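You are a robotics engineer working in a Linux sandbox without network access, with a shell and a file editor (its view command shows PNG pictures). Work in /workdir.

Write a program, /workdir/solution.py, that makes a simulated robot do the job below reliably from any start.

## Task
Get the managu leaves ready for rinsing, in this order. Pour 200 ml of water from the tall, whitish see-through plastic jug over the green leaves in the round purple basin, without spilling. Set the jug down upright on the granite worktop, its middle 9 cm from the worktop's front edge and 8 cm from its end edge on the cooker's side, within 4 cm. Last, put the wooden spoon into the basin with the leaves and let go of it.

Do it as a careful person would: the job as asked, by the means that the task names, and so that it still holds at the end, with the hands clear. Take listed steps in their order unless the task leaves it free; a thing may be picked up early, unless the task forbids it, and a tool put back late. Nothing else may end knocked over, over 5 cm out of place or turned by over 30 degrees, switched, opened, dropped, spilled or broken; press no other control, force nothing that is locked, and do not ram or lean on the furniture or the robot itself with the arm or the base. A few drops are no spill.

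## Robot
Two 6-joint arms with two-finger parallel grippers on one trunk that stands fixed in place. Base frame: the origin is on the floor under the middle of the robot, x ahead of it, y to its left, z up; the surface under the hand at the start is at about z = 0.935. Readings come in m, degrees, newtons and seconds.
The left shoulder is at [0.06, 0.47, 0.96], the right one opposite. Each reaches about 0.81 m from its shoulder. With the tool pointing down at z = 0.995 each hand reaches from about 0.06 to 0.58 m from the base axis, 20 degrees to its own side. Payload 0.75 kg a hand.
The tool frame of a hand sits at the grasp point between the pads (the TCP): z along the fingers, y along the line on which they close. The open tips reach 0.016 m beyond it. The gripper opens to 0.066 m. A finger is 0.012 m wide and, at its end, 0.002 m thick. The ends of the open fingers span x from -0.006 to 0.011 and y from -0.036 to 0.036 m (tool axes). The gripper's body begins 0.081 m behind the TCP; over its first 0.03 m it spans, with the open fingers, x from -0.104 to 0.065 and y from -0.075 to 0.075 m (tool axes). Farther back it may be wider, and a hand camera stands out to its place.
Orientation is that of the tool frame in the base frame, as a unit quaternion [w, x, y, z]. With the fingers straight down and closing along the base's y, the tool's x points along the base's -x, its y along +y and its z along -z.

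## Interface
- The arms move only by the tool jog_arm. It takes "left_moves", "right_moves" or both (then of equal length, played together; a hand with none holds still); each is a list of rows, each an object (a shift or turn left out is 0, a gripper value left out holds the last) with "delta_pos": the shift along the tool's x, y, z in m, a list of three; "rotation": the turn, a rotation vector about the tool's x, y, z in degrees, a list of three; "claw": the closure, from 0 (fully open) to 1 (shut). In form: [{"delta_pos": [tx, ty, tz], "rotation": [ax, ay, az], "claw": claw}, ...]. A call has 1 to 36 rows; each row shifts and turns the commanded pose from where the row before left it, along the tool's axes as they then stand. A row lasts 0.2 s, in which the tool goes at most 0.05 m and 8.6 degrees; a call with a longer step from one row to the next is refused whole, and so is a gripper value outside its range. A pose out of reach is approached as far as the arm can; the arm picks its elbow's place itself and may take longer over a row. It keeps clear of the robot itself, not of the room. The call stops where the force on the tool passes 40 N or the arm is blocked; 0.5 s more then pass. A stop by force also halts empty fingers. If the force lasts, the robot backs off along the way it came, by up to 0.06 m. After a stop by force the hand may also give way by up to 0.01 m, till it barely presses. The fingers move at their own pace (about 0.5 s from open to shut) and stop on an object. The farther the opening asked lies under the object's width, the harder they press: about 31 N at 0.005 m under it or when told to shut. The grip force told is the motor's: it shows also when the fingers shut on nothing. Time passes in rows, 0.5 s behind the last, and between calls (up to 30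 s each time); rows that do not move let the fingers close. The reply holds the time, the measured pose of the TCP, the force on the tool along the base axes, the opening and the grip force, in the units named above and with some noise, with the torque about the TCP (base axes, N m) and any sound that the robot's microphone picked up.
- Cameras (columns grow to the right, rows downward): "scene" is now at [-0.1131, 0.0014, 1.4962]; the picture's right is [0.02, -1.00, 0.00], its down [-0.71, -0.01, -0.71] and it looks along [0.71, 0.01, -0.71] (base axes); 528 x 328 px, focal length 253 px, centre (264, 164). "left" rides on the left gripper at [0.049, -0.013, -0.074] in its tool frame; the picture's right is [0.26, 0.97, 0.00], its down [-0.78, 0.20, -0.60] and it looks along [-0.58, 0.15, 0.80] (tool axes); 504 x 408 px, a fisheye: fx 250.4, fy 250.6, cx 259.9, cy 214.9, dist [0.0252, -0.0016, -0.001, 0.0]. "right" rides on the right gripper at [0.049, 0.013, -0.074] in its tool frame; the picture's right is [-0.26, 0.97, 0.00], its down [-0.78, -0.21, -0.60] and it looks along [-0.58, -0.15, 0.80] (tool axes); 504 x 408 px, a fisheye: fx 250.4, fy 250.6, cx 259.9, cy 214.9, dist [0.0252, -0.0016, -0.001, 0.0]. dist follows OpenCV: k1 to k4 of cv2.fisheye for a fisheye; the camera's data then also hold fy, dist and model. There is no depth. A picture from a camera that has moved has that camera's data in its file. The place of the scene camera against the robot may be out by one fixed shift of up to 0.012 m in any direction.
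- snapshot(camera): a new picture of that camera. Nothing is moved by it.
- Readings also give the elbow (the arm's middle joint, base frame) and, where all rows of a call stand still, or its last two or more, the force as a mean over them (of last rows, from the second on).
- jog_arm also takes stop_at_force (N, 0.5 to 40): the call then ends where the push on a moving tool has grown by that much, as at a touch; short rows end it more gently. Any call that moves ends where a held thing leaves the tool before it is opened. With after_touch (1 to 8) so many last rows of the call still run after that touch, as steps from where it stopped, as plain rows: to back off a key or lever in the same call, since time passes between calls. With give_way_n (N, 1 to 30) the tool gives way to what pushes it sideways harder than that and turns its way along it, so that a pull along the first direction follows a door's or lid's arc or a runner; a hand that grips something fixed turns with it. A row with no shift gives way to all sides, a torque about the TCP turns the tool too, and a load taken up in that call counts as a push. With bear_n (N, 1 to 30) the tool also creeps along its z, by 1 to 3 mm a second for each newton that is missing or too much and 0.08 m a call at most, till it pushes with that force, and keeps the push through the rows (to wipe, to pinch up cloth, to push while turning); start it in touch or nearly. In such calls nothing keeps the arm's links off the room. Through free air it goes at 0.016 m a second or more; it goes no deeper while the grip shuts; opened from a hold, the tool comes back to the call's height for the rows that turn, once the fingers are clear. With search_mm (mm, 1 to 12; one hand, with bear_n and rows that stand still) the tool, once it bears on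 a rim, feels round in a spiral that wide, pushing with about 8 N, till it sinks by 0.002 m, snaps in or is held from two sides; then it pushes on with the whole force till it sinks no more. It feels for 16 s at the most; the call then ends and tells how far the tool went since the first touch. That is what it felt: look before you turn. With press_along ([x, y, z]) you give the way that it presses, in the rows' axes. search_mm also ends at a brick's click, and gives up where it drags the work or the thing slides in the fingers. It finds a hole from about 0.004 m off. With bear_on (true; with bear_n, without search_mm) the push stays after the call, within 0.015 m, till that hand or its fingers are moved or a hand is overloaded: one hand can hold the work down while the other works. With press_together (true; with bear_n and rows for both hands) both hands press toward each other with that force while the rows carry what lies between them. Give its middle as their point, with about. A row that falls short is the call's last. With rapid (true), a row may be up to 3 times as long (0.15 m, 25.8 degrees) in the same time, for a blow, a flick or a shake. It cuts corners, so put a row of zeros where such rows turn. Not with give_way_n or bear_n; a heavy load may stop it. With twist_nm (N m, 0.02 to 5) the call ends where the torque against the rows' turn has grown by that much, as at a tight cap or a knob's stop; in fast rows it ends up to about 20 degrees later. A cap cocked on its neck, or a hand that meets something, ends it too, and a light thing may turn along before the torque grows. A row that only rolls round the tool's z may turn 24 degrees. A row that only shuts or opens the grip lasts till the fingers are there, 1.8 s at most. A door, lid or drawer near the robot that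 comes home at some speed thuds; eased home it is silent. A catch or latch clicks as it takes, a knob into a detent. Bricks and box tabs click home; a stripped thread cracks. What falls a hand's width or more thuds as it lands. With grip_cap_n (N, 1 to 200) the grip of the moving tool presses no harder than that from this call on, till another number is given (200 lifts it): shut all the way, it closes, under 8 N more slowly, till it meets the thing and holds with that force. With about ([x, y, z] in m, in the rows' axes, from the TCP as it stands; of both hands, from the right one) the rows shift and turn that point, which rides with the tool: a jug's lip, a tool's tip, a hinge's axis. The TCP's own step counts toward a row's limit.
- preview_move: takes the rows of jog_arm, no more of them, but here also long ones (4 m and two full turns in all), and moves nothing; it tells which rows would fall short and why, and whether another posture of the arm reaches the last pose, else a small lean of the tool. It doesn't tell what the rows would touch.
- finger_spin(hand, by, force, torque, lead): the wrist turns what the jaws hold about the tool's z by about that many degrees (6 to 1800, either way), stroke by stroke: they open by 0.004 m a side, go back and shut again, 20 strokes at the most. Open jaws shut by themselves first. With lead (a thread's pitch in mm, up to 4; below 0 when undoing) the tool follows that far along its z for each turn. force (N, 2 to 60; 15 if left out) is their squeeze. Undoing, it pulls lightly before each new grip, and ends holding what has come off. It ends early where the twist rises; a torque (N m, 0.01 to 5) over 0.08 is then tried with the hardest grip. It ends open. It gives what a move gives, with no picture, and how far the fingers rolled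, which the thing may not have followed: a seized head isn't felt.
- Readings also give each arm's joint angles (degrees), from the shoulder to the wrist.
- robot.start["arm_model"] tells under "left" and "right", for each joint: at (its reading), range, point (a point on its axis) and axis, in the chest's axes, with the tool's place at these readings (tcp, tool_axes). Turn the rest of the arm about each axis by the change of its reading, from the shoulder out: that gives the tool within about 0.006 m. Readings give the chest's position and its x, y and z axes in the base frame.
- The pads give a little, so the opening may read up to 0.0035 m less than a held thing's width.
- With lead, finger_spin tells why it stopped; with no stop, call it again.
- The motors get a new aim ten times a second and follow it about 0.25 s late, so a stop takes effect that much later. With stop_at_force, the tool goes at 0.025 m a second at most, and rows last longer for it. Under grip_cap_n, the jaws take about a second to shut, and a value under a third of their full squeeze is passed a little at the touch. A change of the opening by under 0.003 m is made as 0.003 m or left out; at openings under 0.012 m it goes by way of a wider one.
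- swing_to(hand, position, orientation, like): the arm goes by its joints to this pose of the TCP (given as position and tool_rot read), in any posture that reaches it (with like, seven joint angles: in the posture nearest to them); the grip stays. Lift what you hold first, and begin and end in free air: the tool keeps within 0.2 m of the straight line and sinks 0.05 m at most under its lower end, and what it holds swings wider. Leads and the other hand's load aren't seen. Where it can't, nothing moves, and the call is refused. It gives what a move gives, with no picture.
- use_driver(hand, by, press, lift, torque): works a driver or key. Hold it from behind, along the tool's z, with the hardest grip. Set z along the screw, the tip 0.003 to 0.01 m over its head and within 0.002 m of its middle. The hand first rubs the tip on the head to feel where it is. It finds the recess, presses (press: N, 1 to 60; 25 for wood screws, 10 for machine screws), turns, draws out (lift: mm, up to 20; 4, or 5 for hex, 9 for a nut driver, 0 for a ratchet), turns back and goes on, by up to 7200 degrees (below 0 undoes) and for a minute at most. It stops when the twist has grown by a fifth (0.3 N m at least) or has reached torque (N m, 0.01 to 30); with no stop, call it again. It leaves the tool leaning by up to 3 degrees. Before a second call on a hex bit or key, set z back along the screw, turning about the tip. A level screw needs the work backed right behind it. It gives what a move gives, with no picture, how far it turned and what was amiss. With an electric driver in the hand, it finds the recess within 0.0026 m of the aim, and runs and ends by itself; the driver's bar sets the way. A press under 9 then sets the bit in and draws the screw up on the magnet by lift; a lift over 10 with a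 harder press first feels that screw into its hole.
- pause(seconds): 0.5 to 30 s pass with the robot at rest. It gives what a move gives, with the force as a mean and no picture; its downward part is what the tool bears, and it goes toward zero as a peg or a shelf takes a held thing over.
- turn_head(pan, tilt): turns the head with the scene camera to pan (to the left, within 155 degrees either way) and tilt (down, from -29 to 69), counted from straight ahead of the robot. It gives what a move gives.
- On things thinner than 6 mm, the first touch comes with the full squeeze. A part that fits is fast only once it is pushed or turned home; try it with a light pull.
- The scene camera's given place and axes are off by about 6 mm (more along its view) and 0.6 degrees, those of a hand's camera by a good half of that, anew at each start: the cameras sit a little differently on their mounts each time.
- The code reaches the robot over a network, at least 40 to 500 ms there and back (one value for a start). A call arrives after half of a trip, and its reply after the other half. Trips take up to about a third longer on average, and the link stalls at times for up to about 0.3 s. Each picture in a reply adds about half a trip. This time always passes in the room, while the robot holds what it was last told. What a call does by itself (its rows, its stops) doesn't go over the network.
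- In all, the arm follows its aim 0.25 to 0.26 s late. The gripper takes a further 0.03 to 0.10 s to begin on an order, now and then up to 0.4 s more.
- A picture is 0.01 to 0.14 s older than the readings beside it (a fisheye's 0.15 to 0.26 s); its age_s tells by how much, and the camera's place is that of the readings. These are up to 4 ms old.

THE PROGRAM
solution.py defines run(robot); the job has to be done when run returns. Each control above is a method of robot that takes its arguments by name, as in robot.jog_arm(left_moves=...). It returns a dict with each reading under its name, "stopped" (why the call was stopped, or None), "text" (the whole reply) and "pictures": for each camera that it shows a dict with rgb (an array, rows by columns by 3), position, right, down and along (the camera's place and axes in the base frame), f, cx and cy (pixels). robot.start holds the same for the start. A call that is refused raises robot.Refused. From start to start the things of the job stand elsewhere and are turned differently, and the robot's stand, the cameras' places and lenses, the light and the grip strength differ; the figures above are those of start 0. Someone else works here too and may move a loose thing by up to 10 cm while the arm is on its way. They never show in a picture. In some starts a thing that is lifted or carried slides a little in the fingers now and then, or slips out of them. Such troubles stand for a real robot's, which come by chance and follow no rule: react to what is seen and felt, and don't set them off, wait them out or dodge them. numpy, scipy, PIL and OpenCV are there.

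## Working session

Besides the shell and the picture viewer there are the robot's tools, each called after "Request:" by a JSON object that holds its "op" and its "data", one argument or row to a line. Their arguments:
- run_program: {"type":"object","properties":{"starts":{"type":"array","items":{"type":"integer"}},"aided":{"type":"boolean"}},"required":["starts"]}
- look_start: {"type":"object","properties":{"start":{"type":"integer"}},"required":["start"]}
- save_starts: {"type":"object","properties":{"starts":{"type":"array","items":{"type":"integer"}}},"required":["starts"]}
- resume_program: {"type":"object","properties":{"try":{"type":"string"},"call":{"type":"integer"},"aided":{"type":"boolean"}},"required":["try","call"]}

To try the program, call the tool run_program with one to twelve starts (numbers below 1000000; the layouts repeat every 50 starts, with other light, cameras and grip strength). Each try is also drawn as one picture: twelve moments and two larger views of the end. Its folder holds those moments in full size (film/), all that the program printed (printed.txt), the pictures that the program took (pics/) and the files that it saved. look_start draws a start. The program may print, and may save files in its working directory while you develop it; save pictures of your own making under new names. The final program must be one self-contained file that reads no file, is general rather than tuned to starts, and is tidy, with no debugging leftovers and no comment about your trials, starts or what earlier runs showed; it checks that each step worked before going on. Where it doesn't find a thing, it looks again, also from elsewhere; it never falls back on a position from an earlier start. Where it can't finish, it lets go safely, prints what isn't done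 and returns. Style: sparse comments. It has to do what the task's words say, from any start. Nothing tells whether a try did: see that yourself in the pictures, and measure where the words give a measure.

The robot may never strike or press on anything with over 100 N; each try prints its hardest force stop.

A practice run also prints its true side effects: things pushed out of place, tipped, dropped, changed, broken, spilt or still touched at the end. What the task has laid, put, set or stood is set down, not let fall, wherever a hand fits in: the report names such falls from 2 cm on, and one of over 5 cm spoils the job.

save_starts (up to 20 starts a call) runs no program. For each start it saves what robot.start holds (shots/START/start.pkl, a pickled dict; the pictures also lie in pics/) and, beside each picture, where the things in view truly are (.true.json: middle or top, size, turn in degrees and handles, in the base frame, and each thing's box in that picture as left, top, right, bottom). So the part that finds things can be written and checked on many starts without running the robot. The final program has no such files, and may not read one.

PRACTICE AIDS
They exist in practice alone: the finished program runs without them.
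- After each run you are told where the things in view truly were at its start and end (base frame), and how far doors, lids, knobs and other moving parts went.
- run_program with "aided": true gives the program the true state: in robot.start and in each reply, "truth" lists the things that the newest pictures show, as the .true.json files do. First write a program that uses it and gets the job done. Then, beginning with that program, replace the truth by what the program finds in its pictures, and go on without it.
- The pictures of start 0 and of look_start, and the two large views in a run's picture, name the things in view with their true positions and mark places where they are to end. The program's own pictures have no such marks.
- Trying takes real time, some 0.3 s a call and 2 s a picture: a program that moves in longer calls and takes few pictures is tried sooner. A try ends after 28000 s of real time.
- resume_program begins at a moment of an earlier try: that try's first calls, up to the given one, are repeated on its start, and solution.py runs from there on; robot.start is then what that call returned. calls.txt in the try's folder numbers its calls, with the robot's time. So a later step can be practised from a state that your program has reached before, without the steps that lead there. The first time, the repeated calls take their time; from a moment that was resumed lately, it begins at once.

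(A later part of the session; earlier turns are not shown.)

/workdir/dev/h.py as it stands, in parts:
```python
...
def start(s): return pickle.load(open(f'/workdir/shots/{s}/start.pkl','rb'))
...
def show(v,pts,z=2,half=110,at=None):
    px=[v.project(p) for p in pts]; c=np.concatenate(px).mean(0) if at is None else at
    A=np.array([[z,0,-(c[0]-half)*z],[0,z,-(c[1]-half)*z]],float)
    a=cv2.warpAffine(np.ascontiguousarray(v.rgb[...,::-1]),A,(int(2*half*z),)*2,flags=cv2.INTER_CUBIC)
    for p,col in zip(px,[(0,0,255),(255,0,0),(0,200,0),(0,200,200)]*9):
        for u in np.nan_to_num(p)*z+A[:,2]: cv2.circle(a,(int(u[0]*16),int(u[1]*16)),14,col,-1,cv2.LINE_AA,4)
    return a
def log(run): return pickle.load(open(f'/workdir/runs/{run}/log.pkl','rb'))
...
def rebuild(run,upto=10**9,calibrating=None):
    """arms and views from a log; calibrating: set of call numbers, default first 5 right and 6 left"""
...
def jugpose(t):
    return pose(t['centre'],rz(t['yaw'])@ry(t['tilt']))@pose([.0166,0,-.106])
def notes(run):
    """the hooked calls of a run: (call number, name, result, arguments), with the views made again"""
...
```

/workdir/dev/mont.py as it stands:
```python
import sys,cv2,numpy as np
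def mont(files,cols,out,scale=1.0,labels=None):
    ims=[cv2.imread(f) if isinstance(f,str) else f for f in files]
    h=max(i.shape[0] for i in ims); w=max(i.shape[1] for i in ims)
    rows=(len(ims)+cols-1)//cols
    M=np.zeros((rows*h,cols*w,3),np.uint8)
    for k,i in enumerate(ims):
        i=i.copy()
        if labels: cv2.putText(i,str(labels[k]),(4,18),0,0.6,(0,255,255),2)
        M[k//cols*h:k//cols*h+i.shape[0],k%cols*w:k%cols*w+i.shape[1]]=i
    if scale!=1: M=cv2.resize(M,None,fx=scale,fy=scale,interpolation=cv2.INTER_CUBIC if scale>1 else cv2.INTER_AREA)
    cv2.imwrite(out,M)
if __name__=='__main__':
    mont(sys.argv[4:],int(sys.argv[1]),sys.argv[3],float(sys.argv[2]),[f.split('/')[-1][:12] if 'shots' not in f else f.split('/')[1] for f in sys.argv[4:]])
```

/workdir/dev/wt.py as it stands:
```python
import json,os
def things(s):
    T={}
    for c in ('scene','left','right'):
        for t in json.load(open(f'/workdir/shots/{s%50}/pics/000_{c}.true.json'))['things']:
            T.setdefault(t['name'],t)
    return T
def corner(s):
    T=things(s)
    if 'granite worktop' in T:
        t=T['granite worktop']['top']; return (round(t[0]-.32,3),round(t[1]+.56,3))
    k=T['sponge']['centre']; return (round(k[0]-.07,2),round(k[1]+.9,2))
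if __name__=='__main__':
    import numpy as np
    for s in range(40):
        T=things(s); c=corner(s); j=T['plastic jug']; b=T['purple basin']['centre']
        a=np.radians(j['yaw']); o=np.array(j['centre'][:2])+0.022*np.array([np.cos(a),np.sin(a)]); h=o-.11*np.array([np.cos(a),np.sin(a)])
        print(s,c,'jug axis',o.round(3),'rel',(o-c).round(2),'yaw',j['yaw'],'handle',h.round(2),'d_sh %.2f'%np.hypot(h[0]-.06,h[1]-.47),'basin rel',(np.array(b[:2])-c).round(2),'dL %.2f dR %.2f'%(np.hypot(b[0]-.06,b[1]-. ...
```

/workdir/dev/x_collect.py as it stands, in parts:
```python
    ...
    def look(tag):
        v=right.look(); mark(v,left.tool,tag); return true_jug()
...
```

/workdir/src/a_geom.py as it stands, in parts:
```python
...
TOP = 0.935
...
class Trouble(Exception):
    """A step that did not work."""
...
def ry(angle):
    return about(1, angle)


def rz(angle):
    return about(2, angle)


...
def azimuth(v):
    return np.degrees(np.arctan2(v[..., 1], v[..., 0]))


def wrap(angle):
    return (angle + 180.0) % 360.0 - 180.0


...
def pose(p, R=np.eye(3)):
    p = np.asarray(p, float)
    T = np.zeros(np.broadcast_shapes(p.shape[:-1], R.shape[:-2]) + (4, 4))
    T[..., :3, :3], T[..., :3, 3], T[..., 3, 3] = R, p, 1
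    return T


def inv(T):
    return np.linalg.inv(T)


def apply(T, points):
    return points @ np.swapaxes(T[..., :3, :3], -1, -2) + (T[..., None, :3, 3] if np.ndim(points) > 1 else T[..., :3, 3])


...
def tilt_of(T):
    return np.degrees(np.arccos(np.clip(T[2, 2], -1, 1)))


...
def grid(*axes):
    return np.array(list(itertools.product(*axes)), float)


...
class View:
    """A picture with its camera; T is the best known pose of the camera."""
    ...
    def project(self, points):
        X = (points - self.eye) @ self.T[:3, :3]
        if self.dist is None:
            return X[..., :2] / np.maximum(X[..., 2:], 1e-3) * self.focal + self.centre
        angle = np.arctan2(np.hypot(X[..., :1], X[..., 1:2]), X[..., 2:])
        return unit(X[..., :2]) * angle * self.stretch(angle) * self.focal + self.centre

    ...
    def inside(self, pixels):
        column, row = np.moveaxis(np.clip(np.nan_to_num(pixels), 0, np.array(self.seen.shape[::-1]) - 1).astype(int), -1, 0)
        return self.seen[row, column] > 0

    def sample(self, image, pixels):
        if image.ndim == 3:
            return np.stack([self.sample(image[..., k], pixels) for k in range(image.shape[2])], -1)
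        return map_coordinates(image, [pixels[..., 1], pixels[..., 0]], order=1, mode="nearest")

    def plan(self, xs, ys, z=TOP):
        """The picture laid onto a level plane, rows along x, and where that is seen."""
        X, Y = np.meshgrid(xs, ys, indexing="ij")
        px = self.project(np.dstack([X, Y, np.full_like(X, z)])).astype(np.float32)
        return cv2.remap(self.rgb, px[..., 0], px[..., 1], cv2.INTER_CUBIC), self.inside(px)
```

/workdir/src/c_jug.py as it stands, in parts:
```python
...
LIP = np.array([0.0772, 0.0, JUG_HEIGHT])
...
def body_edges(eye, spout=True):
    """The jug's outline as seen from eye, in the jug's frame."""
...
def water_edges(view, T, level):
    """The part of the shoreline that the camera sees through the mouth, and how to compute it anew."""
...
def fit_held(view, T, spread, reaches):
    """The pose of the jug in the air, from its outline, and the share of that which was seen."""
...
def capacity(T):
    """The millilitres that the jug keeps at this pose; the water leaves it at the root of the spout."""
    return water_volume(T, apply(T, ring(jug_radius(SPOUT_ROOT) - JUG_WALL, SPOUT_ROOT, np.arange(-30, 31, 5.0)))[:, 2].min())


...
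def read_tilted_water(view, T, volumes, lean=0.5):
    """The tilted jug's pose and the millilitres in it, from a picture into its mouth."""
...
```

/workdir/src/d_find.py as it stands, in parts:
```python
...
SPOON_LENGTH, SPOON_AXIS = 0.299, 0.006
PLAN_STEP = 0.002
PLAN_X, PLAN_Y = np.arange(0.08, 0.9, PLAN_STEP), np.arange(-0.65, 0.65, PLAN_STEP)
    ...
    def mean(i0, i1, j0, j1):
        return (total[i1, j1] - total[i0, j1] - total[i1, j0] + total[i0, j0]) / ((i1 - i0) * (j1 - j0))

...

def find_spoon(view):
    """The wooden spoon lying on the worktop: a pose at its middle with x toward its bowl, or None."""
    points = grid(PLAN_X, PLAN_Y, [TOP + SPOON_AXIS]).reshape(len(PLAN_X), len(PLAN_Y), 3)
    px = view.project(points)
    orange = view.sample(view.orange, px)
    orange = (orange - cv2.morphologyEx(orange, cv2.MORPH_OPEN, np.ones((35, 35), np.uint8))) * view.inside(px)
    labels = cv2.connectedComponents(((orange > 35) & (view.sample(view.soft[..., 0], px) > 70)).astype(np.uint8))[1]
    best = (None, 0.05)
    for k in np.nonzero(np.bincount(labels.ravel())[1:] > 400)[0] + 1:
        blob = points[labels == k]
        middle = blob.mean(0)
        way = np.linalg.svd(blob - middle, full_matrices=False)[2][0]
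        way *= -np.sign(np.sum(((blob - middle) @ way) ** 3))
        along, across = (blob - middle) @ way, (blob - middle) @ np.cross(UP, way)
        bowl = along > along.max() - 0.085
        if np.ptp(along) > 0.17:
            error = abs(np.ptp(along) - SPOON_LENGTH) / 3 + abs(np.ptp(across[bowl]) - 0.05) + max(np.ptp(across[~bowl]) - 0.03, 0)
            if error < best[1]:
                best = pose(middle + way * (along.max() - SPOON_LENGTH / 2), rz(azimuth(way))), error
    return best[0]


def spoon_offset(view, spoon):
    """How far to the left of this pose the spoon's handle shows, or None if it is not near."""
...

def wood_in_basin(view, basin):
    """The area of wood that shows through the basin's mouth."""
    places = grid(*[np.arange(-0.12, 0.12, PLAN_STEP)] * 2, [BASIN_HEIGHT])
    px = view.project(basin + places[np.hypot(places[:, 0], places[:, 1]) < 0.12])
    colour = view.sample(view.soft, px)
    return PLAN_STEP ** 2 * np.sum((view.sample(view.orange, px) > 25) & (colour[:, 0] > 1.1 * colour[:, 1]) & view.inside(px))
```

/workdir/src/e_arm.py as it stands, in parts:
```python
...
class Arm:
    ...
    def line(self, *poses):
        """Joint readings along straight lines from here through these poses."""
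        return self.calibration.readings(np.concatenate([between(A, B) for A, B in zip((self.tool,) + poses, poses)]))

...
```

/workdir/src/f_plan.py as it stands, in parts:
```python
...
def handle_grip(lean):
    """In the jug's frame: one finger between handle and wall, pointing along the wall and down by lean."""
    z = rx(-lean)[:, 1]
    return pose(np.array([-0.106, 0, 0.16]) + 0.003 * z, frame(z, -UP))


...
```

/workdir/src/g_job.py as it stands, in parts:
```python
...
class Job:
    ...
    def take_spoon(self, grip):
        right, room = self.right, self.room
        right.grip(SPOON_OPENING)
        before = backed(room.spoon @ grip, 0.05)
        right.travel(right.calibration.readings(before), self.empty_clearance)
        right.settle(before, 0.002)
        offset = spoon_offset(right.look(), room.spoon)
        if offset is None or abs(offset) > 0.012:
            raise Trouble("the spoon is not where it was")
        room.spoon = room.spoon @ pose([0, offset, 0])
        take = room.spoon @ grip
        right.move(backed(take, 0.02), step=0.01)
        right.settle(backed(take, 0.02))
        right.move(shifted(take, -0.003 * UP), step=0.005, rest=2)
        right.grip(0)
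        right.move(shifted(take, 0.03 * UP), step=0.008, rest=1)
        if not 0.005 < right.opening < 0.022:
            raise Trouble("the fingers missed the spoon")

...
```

Request:
{"op": "run_program", "data": {
  "starts": [0],
  "aided": true
}}

```text
start 0: the program ran to its end; ended at 267 s after 146 calls; force stops 0; side effects: none; picture: runs/014_start0/film.png
truly, at the start (base frame, m): plastic jug middle [0.469, 0.314, 1.041], turned -86.0 degrees; purple basin middle [0.44, 0.039, 0.993], turned 88.0 degrees; granite worktop top [0.61, -0.18, 0.935], turned -180.0 degrees; wooden spoon middle [0.45, -0.25, 0.943], turned 180.0 degrees; sponge middle [0.36, -0.52, 0.951]; enamel mug middle [0.4, -0.4, 0.975], turned -140.0 degrees; cereal bowl middle [0.41, -0.66, 0.969], turned -180.0 degrees; enamel mug middle [0.53, -0.38, 0.975], turned -60.0 degrees; kettle switch middle [0.583, -0.647, 0.973], turned to 0.0 degrees (shut 0.0, open 14.0); kettle lid middle [0.681, -0.595, 1.15], turned to -0.0 degrees (shut 0.0, open 82.0); kettle middle [0.68, -0.623, 1.049], turned -90.0 degrees
truly, at the end (base frame, m): plastic jug middle [0.38, 0.32, 1.041], turned -66.0 degrees; purple basin middle [0.44, 0.039, 0.993], turned 88.0 degrees; granite worktop top [0.61, -0.18, 0.935], turned -180.0 degrees; wooden spoon middle [0.542, -0.247, 0.943], turned -174.0 degrees; enamel mug middle [0.4, -0.4, 0.975], turned -140.0 degrees; enamel mug middle [0.53, -0.38, 0.975], turned -60.0 degrees; sponge middle [0.36, -0.52, 0.951]; small plastic cup middle [0.646, -0.11, 0.986], turned 180.0 degrees; top counter drawer middle [0.537, -0.472, 0.765], slid to 0.0 (shut 0.0, open 0.4); cutlery caddy middle [0.71, -0.118, 1.007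], turned -180.0 degrees; cereal bowl middle [0.41, -0.66, 0.969], turned -180.0 degrees; kettle switch middle [0.583, -0.647, 0.973], turned to 0.0 degrees (shut 0.0, open 14.0); kettle base middle [0.68, -0.592, 0.946], turned -90.0 degrees; oven mitt middle [0.725, 0.057, 0.954]; kettle base cord middle [0.828, -0.426, 0.953]; kettle middle [0.68, -0.623, 1.049], turned -90.0 degrees
truly, parts that move: kettle switch turns from 0 (shut) to 14 (open) degrees: 0 at the start, 0 to 0 on the way, 0 at the end; kettle lid turns from 0 (shut) to 82 (open) degrees: -0 at the start, -0 to -0 on the way, -0 at the end; top counter drawer slides from 0 (shut) to 400 (open) mm: 0 at the start, 0 to 0 on the way, 0 at the end
[1 0] find_basin err [-0.014  0.005]
[24 48] find_jug (0.4709 0.2962 0.9389 y-85.2 t0.2) n6 true(0.470 0.297 0.935 y-86 t0)
[24 48] standing water 384.418
[25 48] find_corner [0.294 0.39  0.935]
[25 48] calibrate L [ 0.   0.1  0.2 -1.8 -2.8 -6.2] R [-1.7 -0.   0.1  4.9 -0.1  3.3]
[27 52] find_basin err [-0.    -0.004]
[38 66] grip left 0.0126
[40 69] find_held (0.4709 0.3044 0.9504 y-85.6 t5.2) expected (0.4686 0.3033 0.9511 y-85.5 t4.1) true(0.474 0.301 0.939 y-87 t5)
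[42 71] find_basin err [-0.    -0.005]
[104 178] tilts [ 1 18 38 51 60 62 65 66 67 68 69 71 72 73 75 76 75 69 65 60 40  3] onset 68.032 end 76.159
[107 184] find_held (0.3965 0.3029 0.9583 y-53.9 t2.9) expected (0.3868 0.3049 0.9546 y-59.3 t1.0) true(0.389 0.307 0.951 y-60 t3)
[109 188] find_held (0.3902 0.2991 0.9449 y-59.8 t0.2) expected (0.3899 0.2987 0.9440 y-59.8 t0.2) true(0.389 0.305 0.939 y-66 t1)
[111 191] find_held (0.3888 0.3023 0.9395 y-62.9 t0.6) expected (0.3919 0.3019 0.9402 y-59.8 t1.4) true(0.386 0.308 0.932 y-66 t2)
[120 210] find_jug (0.3884 0.3042 0.9375 y-66.2 t0.3) n2 true(0.387 0.305 0.935 y-66 t0)
[120 210] standing water 233.530
[122 214] find_jug (0.3880 0.3044 0.9382 y-66.1 t0.2) n4 true(0.387 0.305 0.935 y-66 t0)
[122 214] standing water 231.859
[126 227] find_spoon (0.4455 -0.2444 0.9410 y179.8 t0.0) true [[0.45, -0.25, 0.943], 180.0]
[133 240] find_spoon (0.4276 -0.2532 0.9410 y179.3 t0.0) true [[0.45, -0.25, 0.943], 180.0]
[135 244] find_basin err [-0.004 -0.006]
[135 244] plan_spoon 1.23 [-0.5    0.    -0.866  0.003 -0.     0.01 ] None
[141 259] spoon_offset 0.007502166110589517
[145 266] grip right 0.0
Traceback (most recent call last):
  File "solution.py", line 1579, in run
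    try: _run(REC)
         ~~~~^^^^^
  File "<string>", line 65, in _r
  File "solution.py", line 1509, in put_spoon_in
    self.take_spoon(grip)
    ~~~~~~~~~~~~~~~^^^^^^
  File "solution.py", line 1491, in take_spoon
    raise Trouble("the fingers missed the spoon")
<run_path>.Trouble: the fingers missed the spoon
<run_path>.Trouble: the fingers missed the spoon
[146 267] end cpu 27.675
```

```bash
cd /workdir; ls runs/014_start0; cat > dev/t.py <<'E'
exec(open('/workdir/dev/h.py').read())
L=log('014_start0')
for i,(n,kw,d) in enumerate(L):
    if i>120:
        t={x['name']:x for x in d.get('truth',[]) or []}.get('wooden spoon')
        print(i,n,kw.get('camera',''),np.round(d['right_position'],3) if 'right_position' in d else '',d.get('right_opening',''),(t['centre'],t['yaw']) if t else None)
print([(t,round(capacity(pose(np.zeros(3),ry(t))))) for t in range(64,86,2)])
ims=[d['pictures'][kw['camera']]['rgb'][...,::-1] for i,(n,kw,d) in enumerate(L) if n=='snapshot' and i in (133,135,141)]
mont(ims,3,'/tmp/a.png',1.0)
E
python3 dev/t.py
```

```text
calls.txt
film
film.png
log.pkl
notes.pkl
pics
printed.txt
solution.py
121 jog_arm  [ 0.37  -0.003  1.278] 0.0659 ([0.45, -0.25, 0.943], 180.0)
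122 snapshot left   ([0.45, -0.25, 0.943], 180.0)
123 snapshot right   ([0.45, -0.25, 0.943], 180.0)
124 jog_arm  [ 0.371 -0.003  1.277] 0.0659 ([0.45, -0.25, 0.943], 180.0)
125 jog_arm  [ 0.305 -0.468  1.154] 0.0659 ([0.45, -0.25, 0.943], 180.0)
126 snapshot scene   ([0.45, -0.25, 0.943], 180.0)
127 jog_arm  [ 0.304 -0.468  1.154] 0.0659 ([0.45, -0.25, 0.943], 180.0)
128 jog_arm  [ 0.402 -0.298  1.097] 0.0659 ([0.45, -0.25, 0.943], 180.0)
129 snapshot right   ([0.45, -0.25, 0.943], 180.0)
130 jog_arm  [ 0.418 -0.197  1.157] 0.0659 ([0.45, -0.25, 0.943], 180.0)
131 snapshot right   ([0.45, -0.25, 0.943], 180.0)
132 jog_arm  [ 0.442 -0.22   1.149] 0.0659 ([0.45, -0.25, 0.943], 180.0)
133 snapshot right   ([0.45, -0.25, 0.943], 180.0)
134 jog_arm  [ 0.216 -0.056  1.235] 0.0659 ([0.45, -0.25, 0.943], 180.0)
135 snapshot right   ([0.45, -0.25, 0.943], 180.0)
136 jog_arm  [ 0.215 -0.057  1.235] 0.0318 ([0.45, -0.25, 0.943], 180.0)
137 jog_arm  [ 0.404 -0.242  0.997] 0.0318 ([0.543, -0.258, 0.943], 180.0)
138 jog_arm  [ 0.405 -0.245  1.001] 0.0318 ([0.543, -0.258, 0.943], 180.0)
139 jog_arm  [ 0.402 -0.242  1.002] 0.0318 ([0.543, -0.258, 0.943], 180.0)
140 jog_arm  [ 0.401 -0.243  1.   ] 0.0318 ([0.543, -0.258, 0.943], 180.0)
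141 snapshot right   ([0.543, -0.258, 0.943], 180.0)
142 jog_arm  [ 0.416 -0.252  0.985] 0.0318 ([0.543, -0.258, 0.943], 180.0)
143 jog_arm  [ 0.417 -0.251  0.974] 0.0318 ([0.543, -0.258, 0.943], 180.0)
144 jog_arm  [ 0.425 -0.246  0.966] 0.0311 ([0.544, -0.262, 0.946], 178.0)
145 jog_arm  [ 0.428 -0.247  0.964] 0.0 ([0.546, -0.26, 0.947], 178.0)
146 jog_arm  [ 0.424 -0.254  0.969] 0.0 ([0.542, -0.247, 0.943], -174.0)
[(64, 479), (66, 421), (68, 365), (70, 312), (72, 261), (74, 213), (76, 168), (78, 126), (80, 89), (82, 56), (84, 28)]
```

View /tmp/a.png

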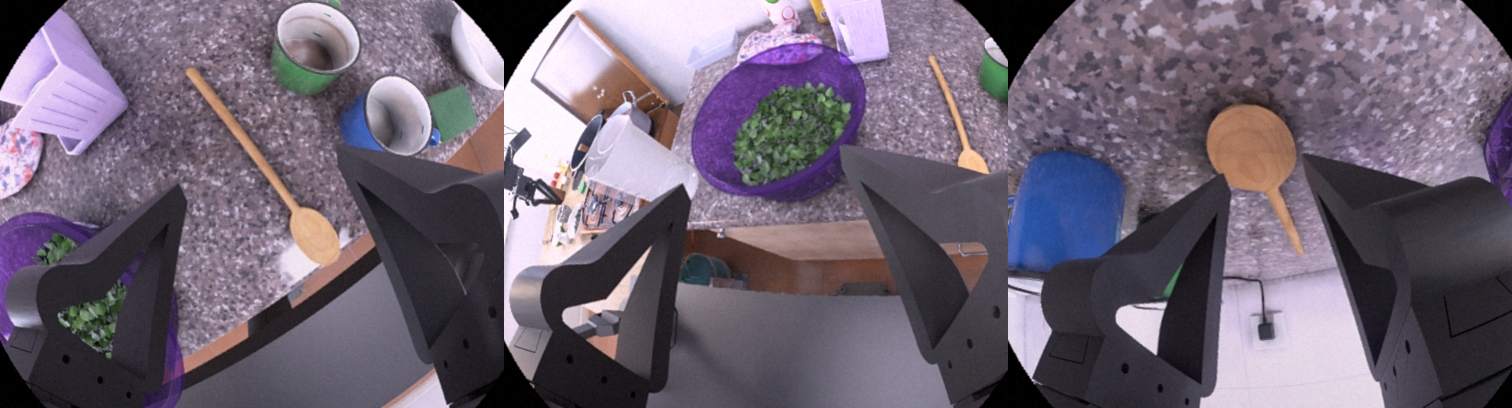

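```bash
cd /workdir; cat > dev/t.py <<'E'
exec(open('/workdir/dev/h.py').read())
N=notes('014_start0'); ims=[]
print(things(0)['wooden spoon'])
for i,n,r,a in N:
    if n=='mark' and a[0] is not None:
        v,tool,tag=a; t=v.truth['plastic jug']; T=jugpose(t)
        if t['tilt']<45: continue
        T1,sh=fit_held(v,T,(0.006,.3),(5,3,2,2))
        J,V,shares,x=read_tilted_water(v,T1,np.arange(150,450,10))
        G=inv(T)@tool
        print(i,tag,t['tilt'],t['yaw'],'tooltilt %.2f'%tilt_of(tool@inv(handle_grip(8))),'fit %.2f yaw %.1f'%(tilt_of(J),azimuth(J[:3,2])),'V %.0f cap %.0f'%(V,capacity(J)),np.round(shares,2),x[6:8].round(2),((apply(J,LIP)-apply(T,LIP))*1000).round(1))
        if tag!='flowing': ims.append(show(v,[apply(J,body_edges(apply(inv(J),v.eye)).points),water_edges(v,J,x[8])[0].points],z=2,half=95))
mont(ims[0:2]+ims[3:17:2]+ims[-4:-1],4,'/tmp/a.png')
E
python3 dev/t.py
```

```text
{'name': 'wooden spoon', 'centre': [0.45, -0.25, 0.943], 'size': [0.299, 0.048, 0.016], 'yaw': 180.0, 'tilt': 0, 'foot_top_z': [0.935, 0.951], 'handles': [[0.509, -0.25, 0.941]], 'box': [336, 134, 364, 204]}
50 before 51 -89.0 tooltilt 50.07 fit 51.99 yaw -90.1 V 375 cap 820 [0.82 1.  ] [-0.34  0.04] [ 0.5 -5.5 -0.6]
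52 before 60 -91.0 tooltilt 58.50 fit 60.94 yaw -93.1 V 314 cap 571 [0.83 1.  ] [-0.63  0.22] [-3.  -4.9 -0.4]
54 before 62 -92.0 tooltilt 60.67 fit 62.97 yaw -93.7 V 314 cap 510 [0.85 0.98] [-0.73  0.11] [-1.6 -4.8 -0.3]
56 before 65 -92.0 tooltilt 63.51 fit 65.27 yaw -93.9 V 324 cap 442 [0.93 0.98] [-0.77  0.2 ] [-2.6 -6.3  1.1]
58 flowing 66 -92.0 tooltilt 64.95 fit 66.39 yaw -94.0 V 327 cap 410 [0.86 0.98] [-0.9   0.34] [-2.5 -5.3 -0. ]
60 pouring 66 -92.0 tooltilt 64.95 fit 66.02 yaw -93.9 V 328 cap 421 [0.83 0.95] [-0.82  0.39] [-2.5 -5.9  0.8]
62 flowing 67 -92.0 tooltilt 66.16 fit 66.81 yaw -93.8 V 329 cap 398 [0.88 0.99] [-0.64  0.61] [-2.7 -5.9  1.3]
64 pouring 67 -92.0 tooltilt 66.16 fit 66.91 yaw -93.6 V 326 cap 395 [0.88 0.99] [-0.9   0.45] [-2.2 -6.2  0.6]
66 flowing 68 -90.0 tooltilt 67.61 fit 67.79 yaw -94.9 V 333 cap 371 [0.92 0.99] [-0.6   0.53] [-7.6 -6.6  1. ]
68 pouring 68 -90.0 tooltilt 67.61 fit 68.58 yaw -94.7 V 333 cap 350 [0.86 0.96] [-0.74  0.21] [-7.1 -4.6 -0.8]
70 flowing 69 -90.0 tooltilt 68.59 fit 68.69 yaw -94.8 V 334 cap 347 [0.89 1.  ] [-0.76  0.41] [-7.4 -5.9  0.9]
72 pouring 69 -90.0 tooltilt 68.59 fit 68.83 yaw -94.6 V 330 cap 343 [0.89 0.96] [-0.77  0.25] [-8.2 -6.1  0.2]
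74 flowing 71 -90.0 tooltilt 70.03 fit 69.52 yaw -94.4 V 339 cap 324 [0.83 0.97] [-0.72  0.56] [-7.9 -7.9  3.6]
76 pouring 71 -90.0 tooltilt 70.03 fit 70.36 yaw -94.4 V 326 cap 302 [0.86 1.  ] [-0.55  0.55] [-7.6 -6.3  2.2]
78 flowing 72 -89.0 tooltilt 71.36 fit 71.06 yaw -94.4 V 320 cap 284 [0.92 0.99] [-0.43  0.63] [-9.5 -6.5  1. ]
80 pouring 72 -89.0 tooltilt 71.36 fit 71.75 yaw -94.2 V 301 cap 267 [0.93 0.99] [-0.21  0.56] [-9.2 -5.3 -0. ]
82 flowing 73 -89.0 tooltilt 72.79 fit 75.24 yaw -92.8 V 337 cap 185 [0.86 0.57] [-1.9  -0.38] [-8.9 -3.9 -1.9]
84 pouring 73 -89.0 tooltilt 72.79 fit 73.74 yaw -94.1 V 244 cap 219 [0.84 0.97] [-0.09  0.57] [-9.5 -5.5 -0.3]
86 flowing 75 -88.0 tooltilt 74.16 fit 74.76 yaw -91.5 V 432 cap 195 [0.8  0.63] [-0.09 -0.27] [-10.   -5.9   1. ]
88 pouring 75 -88.0 tooltilt 74.16 fit 74.72 yaw -91.4 V 428 cap 196 [0.81 0.54] [ 0.19 -0.16] [-10.   -6.4   0.6]
90 flowing 76 -88.0 tooltilt 75.77 fit 76.07 yaw -94.5 V 199 cap 167 [0.93 0.94] [-0.39  0.4 ] [-11.3  -5.1  -0.1]
92 pouring 76 -88.0 tooltilt 75.77 fit 76.11 yaw -94.6 V 184 cap 166 [0.93 0.96] [-0.3   0.56] [-11.3  -5.5  -1. ]
94 after 75 -96.0 tooltilt 74.22 fit 74.71 yaw -98.3 V 189 cap 196 [0.98 0.95] [-0.56  0.31] [-3.7 -5.4  0. ]
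96 after 69 -92.0 tooltilt 68.45 fit 69.14 yaw -94.5 V 182 cap 334 [0.9  0.91] [-0.79  0.42] [-4.  -5.4  0.1]
98 after 65 -92.0 tooltilt 64.25 fit 65.15 yaw -94.5 V 180 cap 446 [0.92 0.97] [-0.9   0.23] [-4.  -5.1  0.4]
100 after 60 -92.0 tooltilt 59.42 fit 60.72 yaw -94.2 V 215 cap 577 [0.88 1.  ] [-0.03  0.04] [-3.3 -4.9 -0.3]
```

View /tmp/a.png

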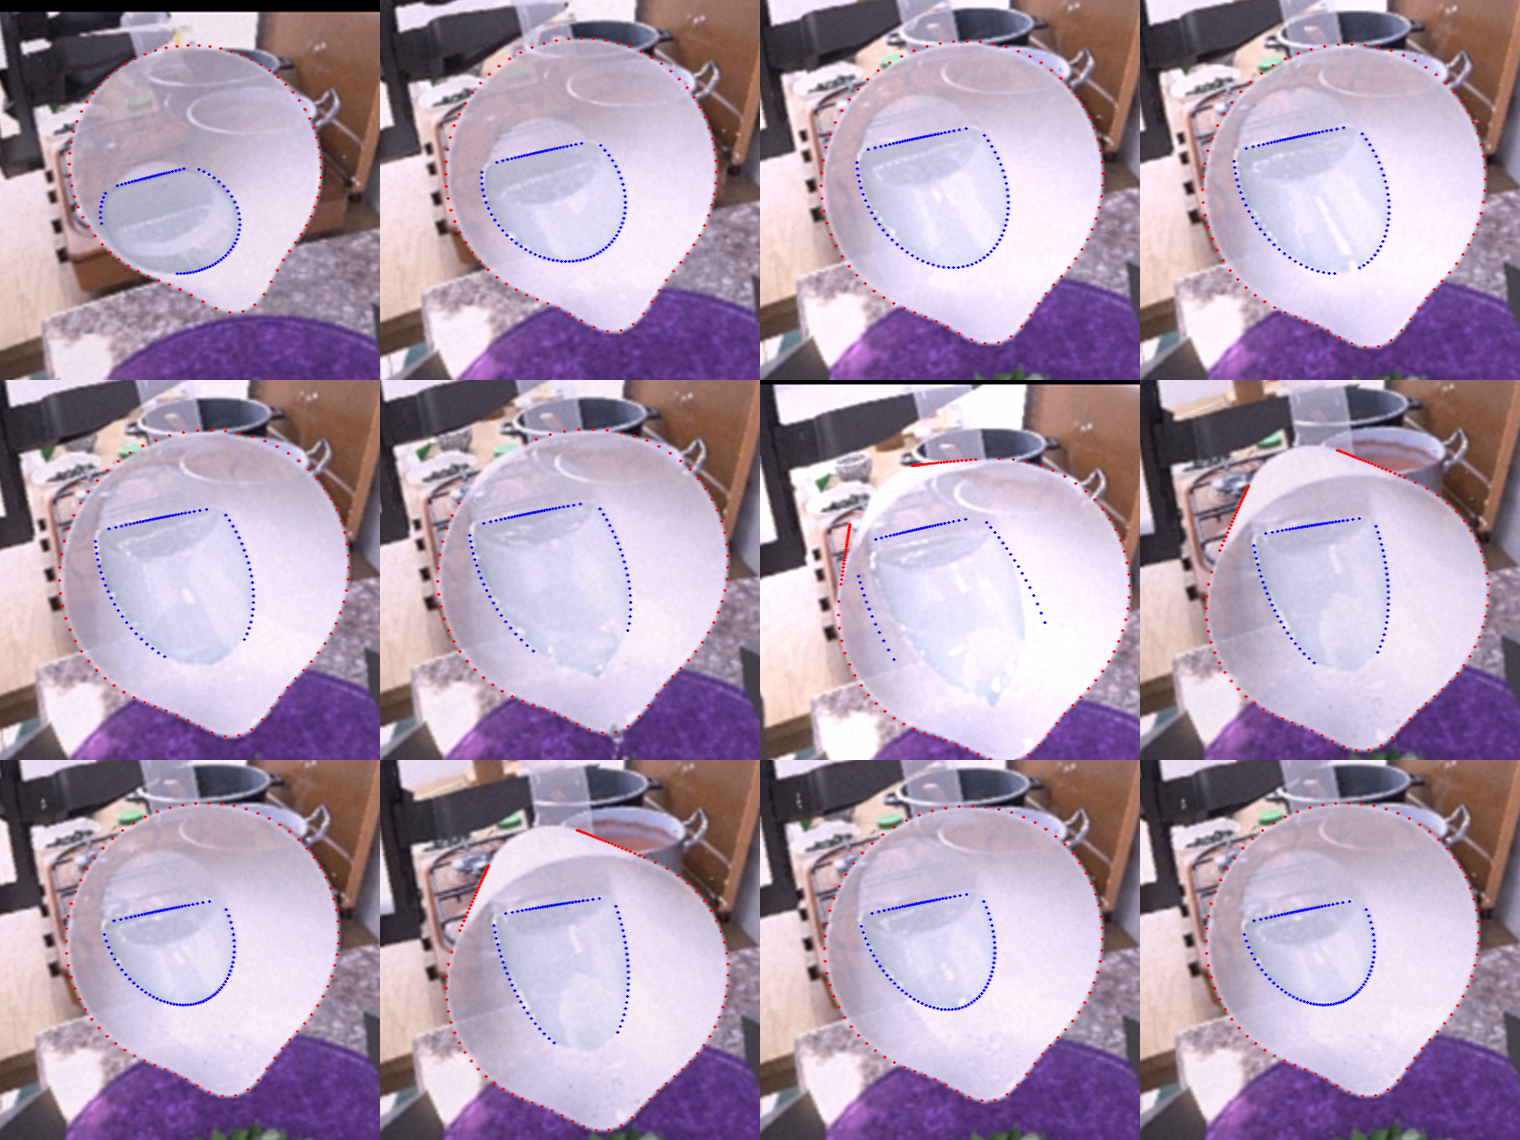

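```bash
cd /workdir; cat > dev/t.py <<'E'
exec(open('/workdir/dev/h.py').read())
A,V,L=rebuild('014_start0',calibrating={3,5,7,9,11,129,131,133})
c=A['right'].calibration
ims=[]
for i in (5,9,129,131,133):
    v=V[i]
    flat,seen=v.plan(np.arange(.27,.63,.0004),np.arange(-.295,-.21,.0004),TOP+.008)
    a=np.ascontiguousarray(flat.transpose(1,0,2)[...,::-1])
    for x in np.arange(.28,.63,.02): cv2.line(a,(int((x-.27)/.0004),0),(int((x-.27)/.0004),12),(0,255,255))
    ims.append(a); print(v.eye)
mont(ims,1,'/tmp/a.png')
E
python3 dev/t.py
```

```text
[ 0.2744 -0.2031  1.1759]
[ 0.4301 -0.3652  1.2678]
[ 0.3759 -0.3502  1.166 ]
[ 0.4145 -0.1993  1.2379]
[ 0.4445 -0.2256  1.2309]
```

View /tmp/a.png

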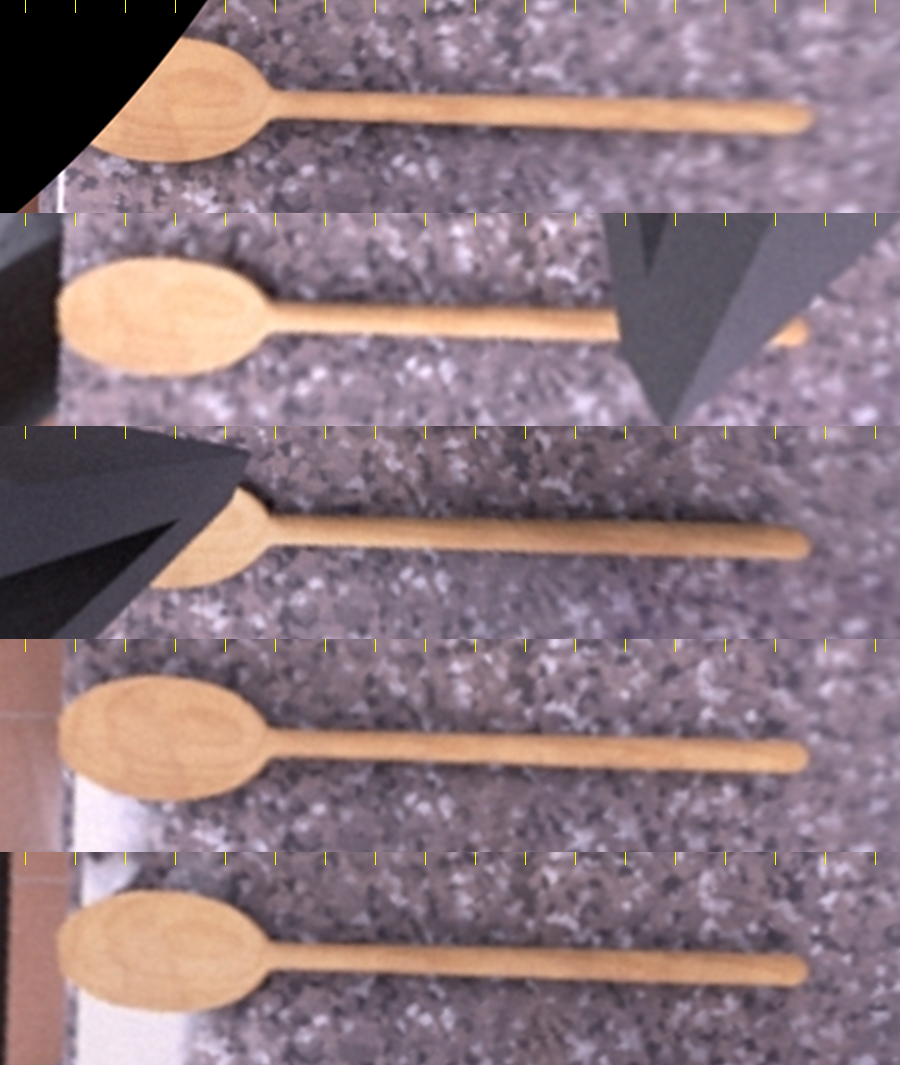

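```bash
cd /workdir; python3 - <<'E'
f='src/d_find.py'
s=open(f).read()
a=s.index("def find_spoon(view):"); b=s.index("def wood_in_basin")
s=s[:a]+'''def spoon_shape(turn):
    """On a patch of the plan round the spoon's middle: the distance along it, and how far inside its outline."""
    span = np.arange(-85, 86) * PLAN_STEP
    x, y, _ = np.moveaxis(grid(span, span, [0]).reshape(171, 171, 3) @ rz(turn), -1, 0)
    half = np.maximum(0.006, 0.024 * np.sqrt(np.maximum(1 - ((x - 0.1065) / 0.043) ** 2, 0)))
    return x, np.minimum(half - np.abs(y), SPOON_LENGTH / 2 - np.abs(x))


def find_spoon(view, near=None):
    """The wooden spoon lying on the worktop: a pose at its middle with x toward its bowl, or None."""
    points = grid(PLAN_X, PLAN_Y, [TOP + SPOON_AXIS]).reshape(len(PLAN_X), len(PLAN_Y), 3)
    px = view.project(points)
    orange, seen = view.sample(view.orange, px), view.inside(px)
    ground = cv2.morphologyEx(cv2.medianBlur(np.where(seen, orange, 999), 5), cv2.MORPH_OPEN, np.ones((35, 35), np.uint8))
    wood = np.clip((orange - ground - 28) / 12, -1, 1) * seen
    away = 0 if near is None else np.linalg.norm(points - near[:3, 3], axis=-1)
    best = (-np.inf, None, None)
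    for turn in range(0, 360, 4) if near is None else azimuth(near[:3, 0]) + np.arange(-5, 6):
        depth = spoon_shape(turn)[1]
        score = cv2.filter2D(wood, -1, np.tanh(depth / 0.001) * (depth > -0.008), borderType=cv2.BORDER_CONSTANT)
        score = score - 500 * away - 1e4 * (away > 0.016)
        best = max(best, (score.max(), np.unravel_index(np.argmax(score), score.shape), turn), key=lambda fit: fit[0])
    _, (i, j), turn = best
    spoon = pose(points[i, j], rz(turn))
    if near is None:
        return find_spoon(view, spoon)
    along, depth = spoon_shape(turn)
    patch = np.pad(wood, 85)[i:i + 171, j:j + 171]
    parts = [patch[(depth > 0.002) & (patch != 0) & (np.abs(along - x) < 0.025)] for x in np.arange(-0.125, 0.13, 0.05)]
    shares = [np.mean(part > 0) for part in parts if len(part) > 25]
    return spoon if len(shares) > 1 and min(shares) > 0.6 else None


'''+s[b:]
open(f,'w').write(s)
f='src/g_job.py'
s=open(f).read()
s=s.replace('''        offset = spoon_offset(right.look(), room.spoon)
        if offset is None or abs(offset) > 0.012:
            raise Trouble("the spoon is not where it was")
        room.spoon = room.spoon @ pose([0, offset, 0])
''','''        spoon = find_spoon(right.look(), room.spoon)
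        if spoon is None:
            raise Trouble("the spoon is not where it was")
        room.spoon = spoon
''')
open(f,'w').write(s)
E
sed -i '/spoon_offset/d' dev/hooks.py
cat > dev/t.py <<'E'
exec(open('/workdir/dev/h.py').read())
A,V,L=rebuild('014_start0',calibrating={3,5,7,9,11,129,131,133})
def sp(T): return None if T is None else (T[:2,3],round(azimuth(T[:3,0]),1))
for i in (126,5,9,129,131,133,135,141):
    t=time.time(); v=V[i]; S=find_spoon(v); print(i,sp(S),sp(find_spoon(v,pose([.443,-.251,.941],rz(182)))),round(time.time()-t,1))
for s in range(40):
    v=View(start(s)['pictures']['scene']); S=find_spoon(v); t=things(s)['wooden spoon']
    print(s,None if S is None else (((S[:2,3]-t['centre'][:2])*1000).round(),round(wrap(azimuth(S[:3,0])-t['yaw']))),end='; ')
E
python3 dev/t.py
```

```text
126 (array([ 0.442, -0.244]), np.float64(180.0)) (array([ 0.442, -0.244]), np.float64(180.0)) 2.5
5 None None 2.5
9 (array([ 0.44 , -0.252]), np.float64(-179.0)) (array([ 0.44 , -0.252]), np.float64(-179.0)) 2.7
129 (array([ 0.446, -0.252]), np.float64(-178.0)) (array([ 0.446, -0.252]), np.float64(-178.0)) 2.5
131 (array([ 0.444, -0.252]), np.float64(-178.0)) (array([ 0.444, -0.252]), np.float64(-178.0)) 2.5
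133 (array([ 0.444, -0.252]), np.float64(-178.0)) (array([ 0.444, -0.252]), np.float64(-178.0)) 2.5
135 (array([ 0.444, -0.252]), np.float64(-178.0)) (array([ 0.444, -0.252]), np.float64(-178.0)) 2.4
141 (array([ 0.538, -0.258]), np.float64(-179.0)) None 2.8
0 (array([-8.,  6.]), 0); 1 (array([-20.,   4.]), 1); 2 (array([0., 4.]), 0); 3 (array([-14.,  14.]), -1); 4 (array([10.,  1.]), 0); 5 (array([-2., -8.]), 0); 6 (array([-13.,  -4.]), 0); 7 (array([-6., -2.]), 0); 8 (array([-2., -1.]), 0); 9 (array([-4.,  6.]), 1); 10 (array([-6., -4.]), 1); 11 (array([-7., -6.]), 1); 12 (array([2., 6.]), 0); 13 (array([  3., -12.]), -1); 14 (array([-1., -2.]), 0); 15 (array([-4., -3.]), -1); 16 (array([-6., 12.]), 1); 17 (array([-9.,  2.]), -1); 18 (array([ 2., 12.]), 0); 19 (array([-24.,   6.]), -1); 20 (array([-2., -6.]), 0); 21 (array([-12.,  -1.]), -1); 22 (array([ 6., -7.]), 0); 23 (array([3., 5.]), 0); 24 (array([-24.,  12.]), 0); 25 (array([3., 4.]), 0); 26 (array([-2.,  0.]), 0); 27 (array([-4., -3.]), 0); 28 (array([ 18., -11.]), 1); 29 (array([ 2., -6.]), 0); 30 None; 31 (array([-22.,  12.]), 1); 32 (array([-13.,   9.]), 0); 33 (array([-7.,  4.]), 1); 34 (array([-8., -6.]), 0); 35 (array([-9.,  4.]), 0); 36 (array([-12.,   9.]), 0); 37 (array([-12.,   0.]), -1); 38 (array([3., 4.]), 0); 39 (array([4., 4.]), 0); 
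```

```bash
cd /workdir; cat > dev/t.py <<'E'
exec(open('/workdir/dev/h.py').read())
A,V,L=rebuild('014_start0',calibrating={3,5,7,9,11,129,131,133})
ims=[]
for view,t in ((V[5],things(0)),(View(start(30)['pictures']['scene']),things(30)),(View(start(31)['pictures']['scene']),things(31))):
    points = grid(PLAN_X, PLAN_Y, [TOP + SPOON_AXIS]).reshape(len(PLAN_X), len(PLAN_Y), 3)
    px = view.project(points)
    orange, seen = view.sample(view.orange, px), view.inside(px)
    ground = cv2.morphologyEx(cv2.medianBlur(np.where(seen, orange, 999), 5), cv2.MORPH_OPEN, np.ones((35, 35), np.uint8))
    wood = np.clip((orange - ground - 28) / 12, -1, 1) * seen
    ims+= [view.plan(PLAN_X,PLAN_Y)[0][:,:400,::-1], np.dstack([(wood*127+127).astype(np.uint8)]*3)[:,:400]]
mont(ims[::2]+ims[1::2],3,'/tmp/a.png')
E
python3 dev/t.py
```

```text
(no output)
```

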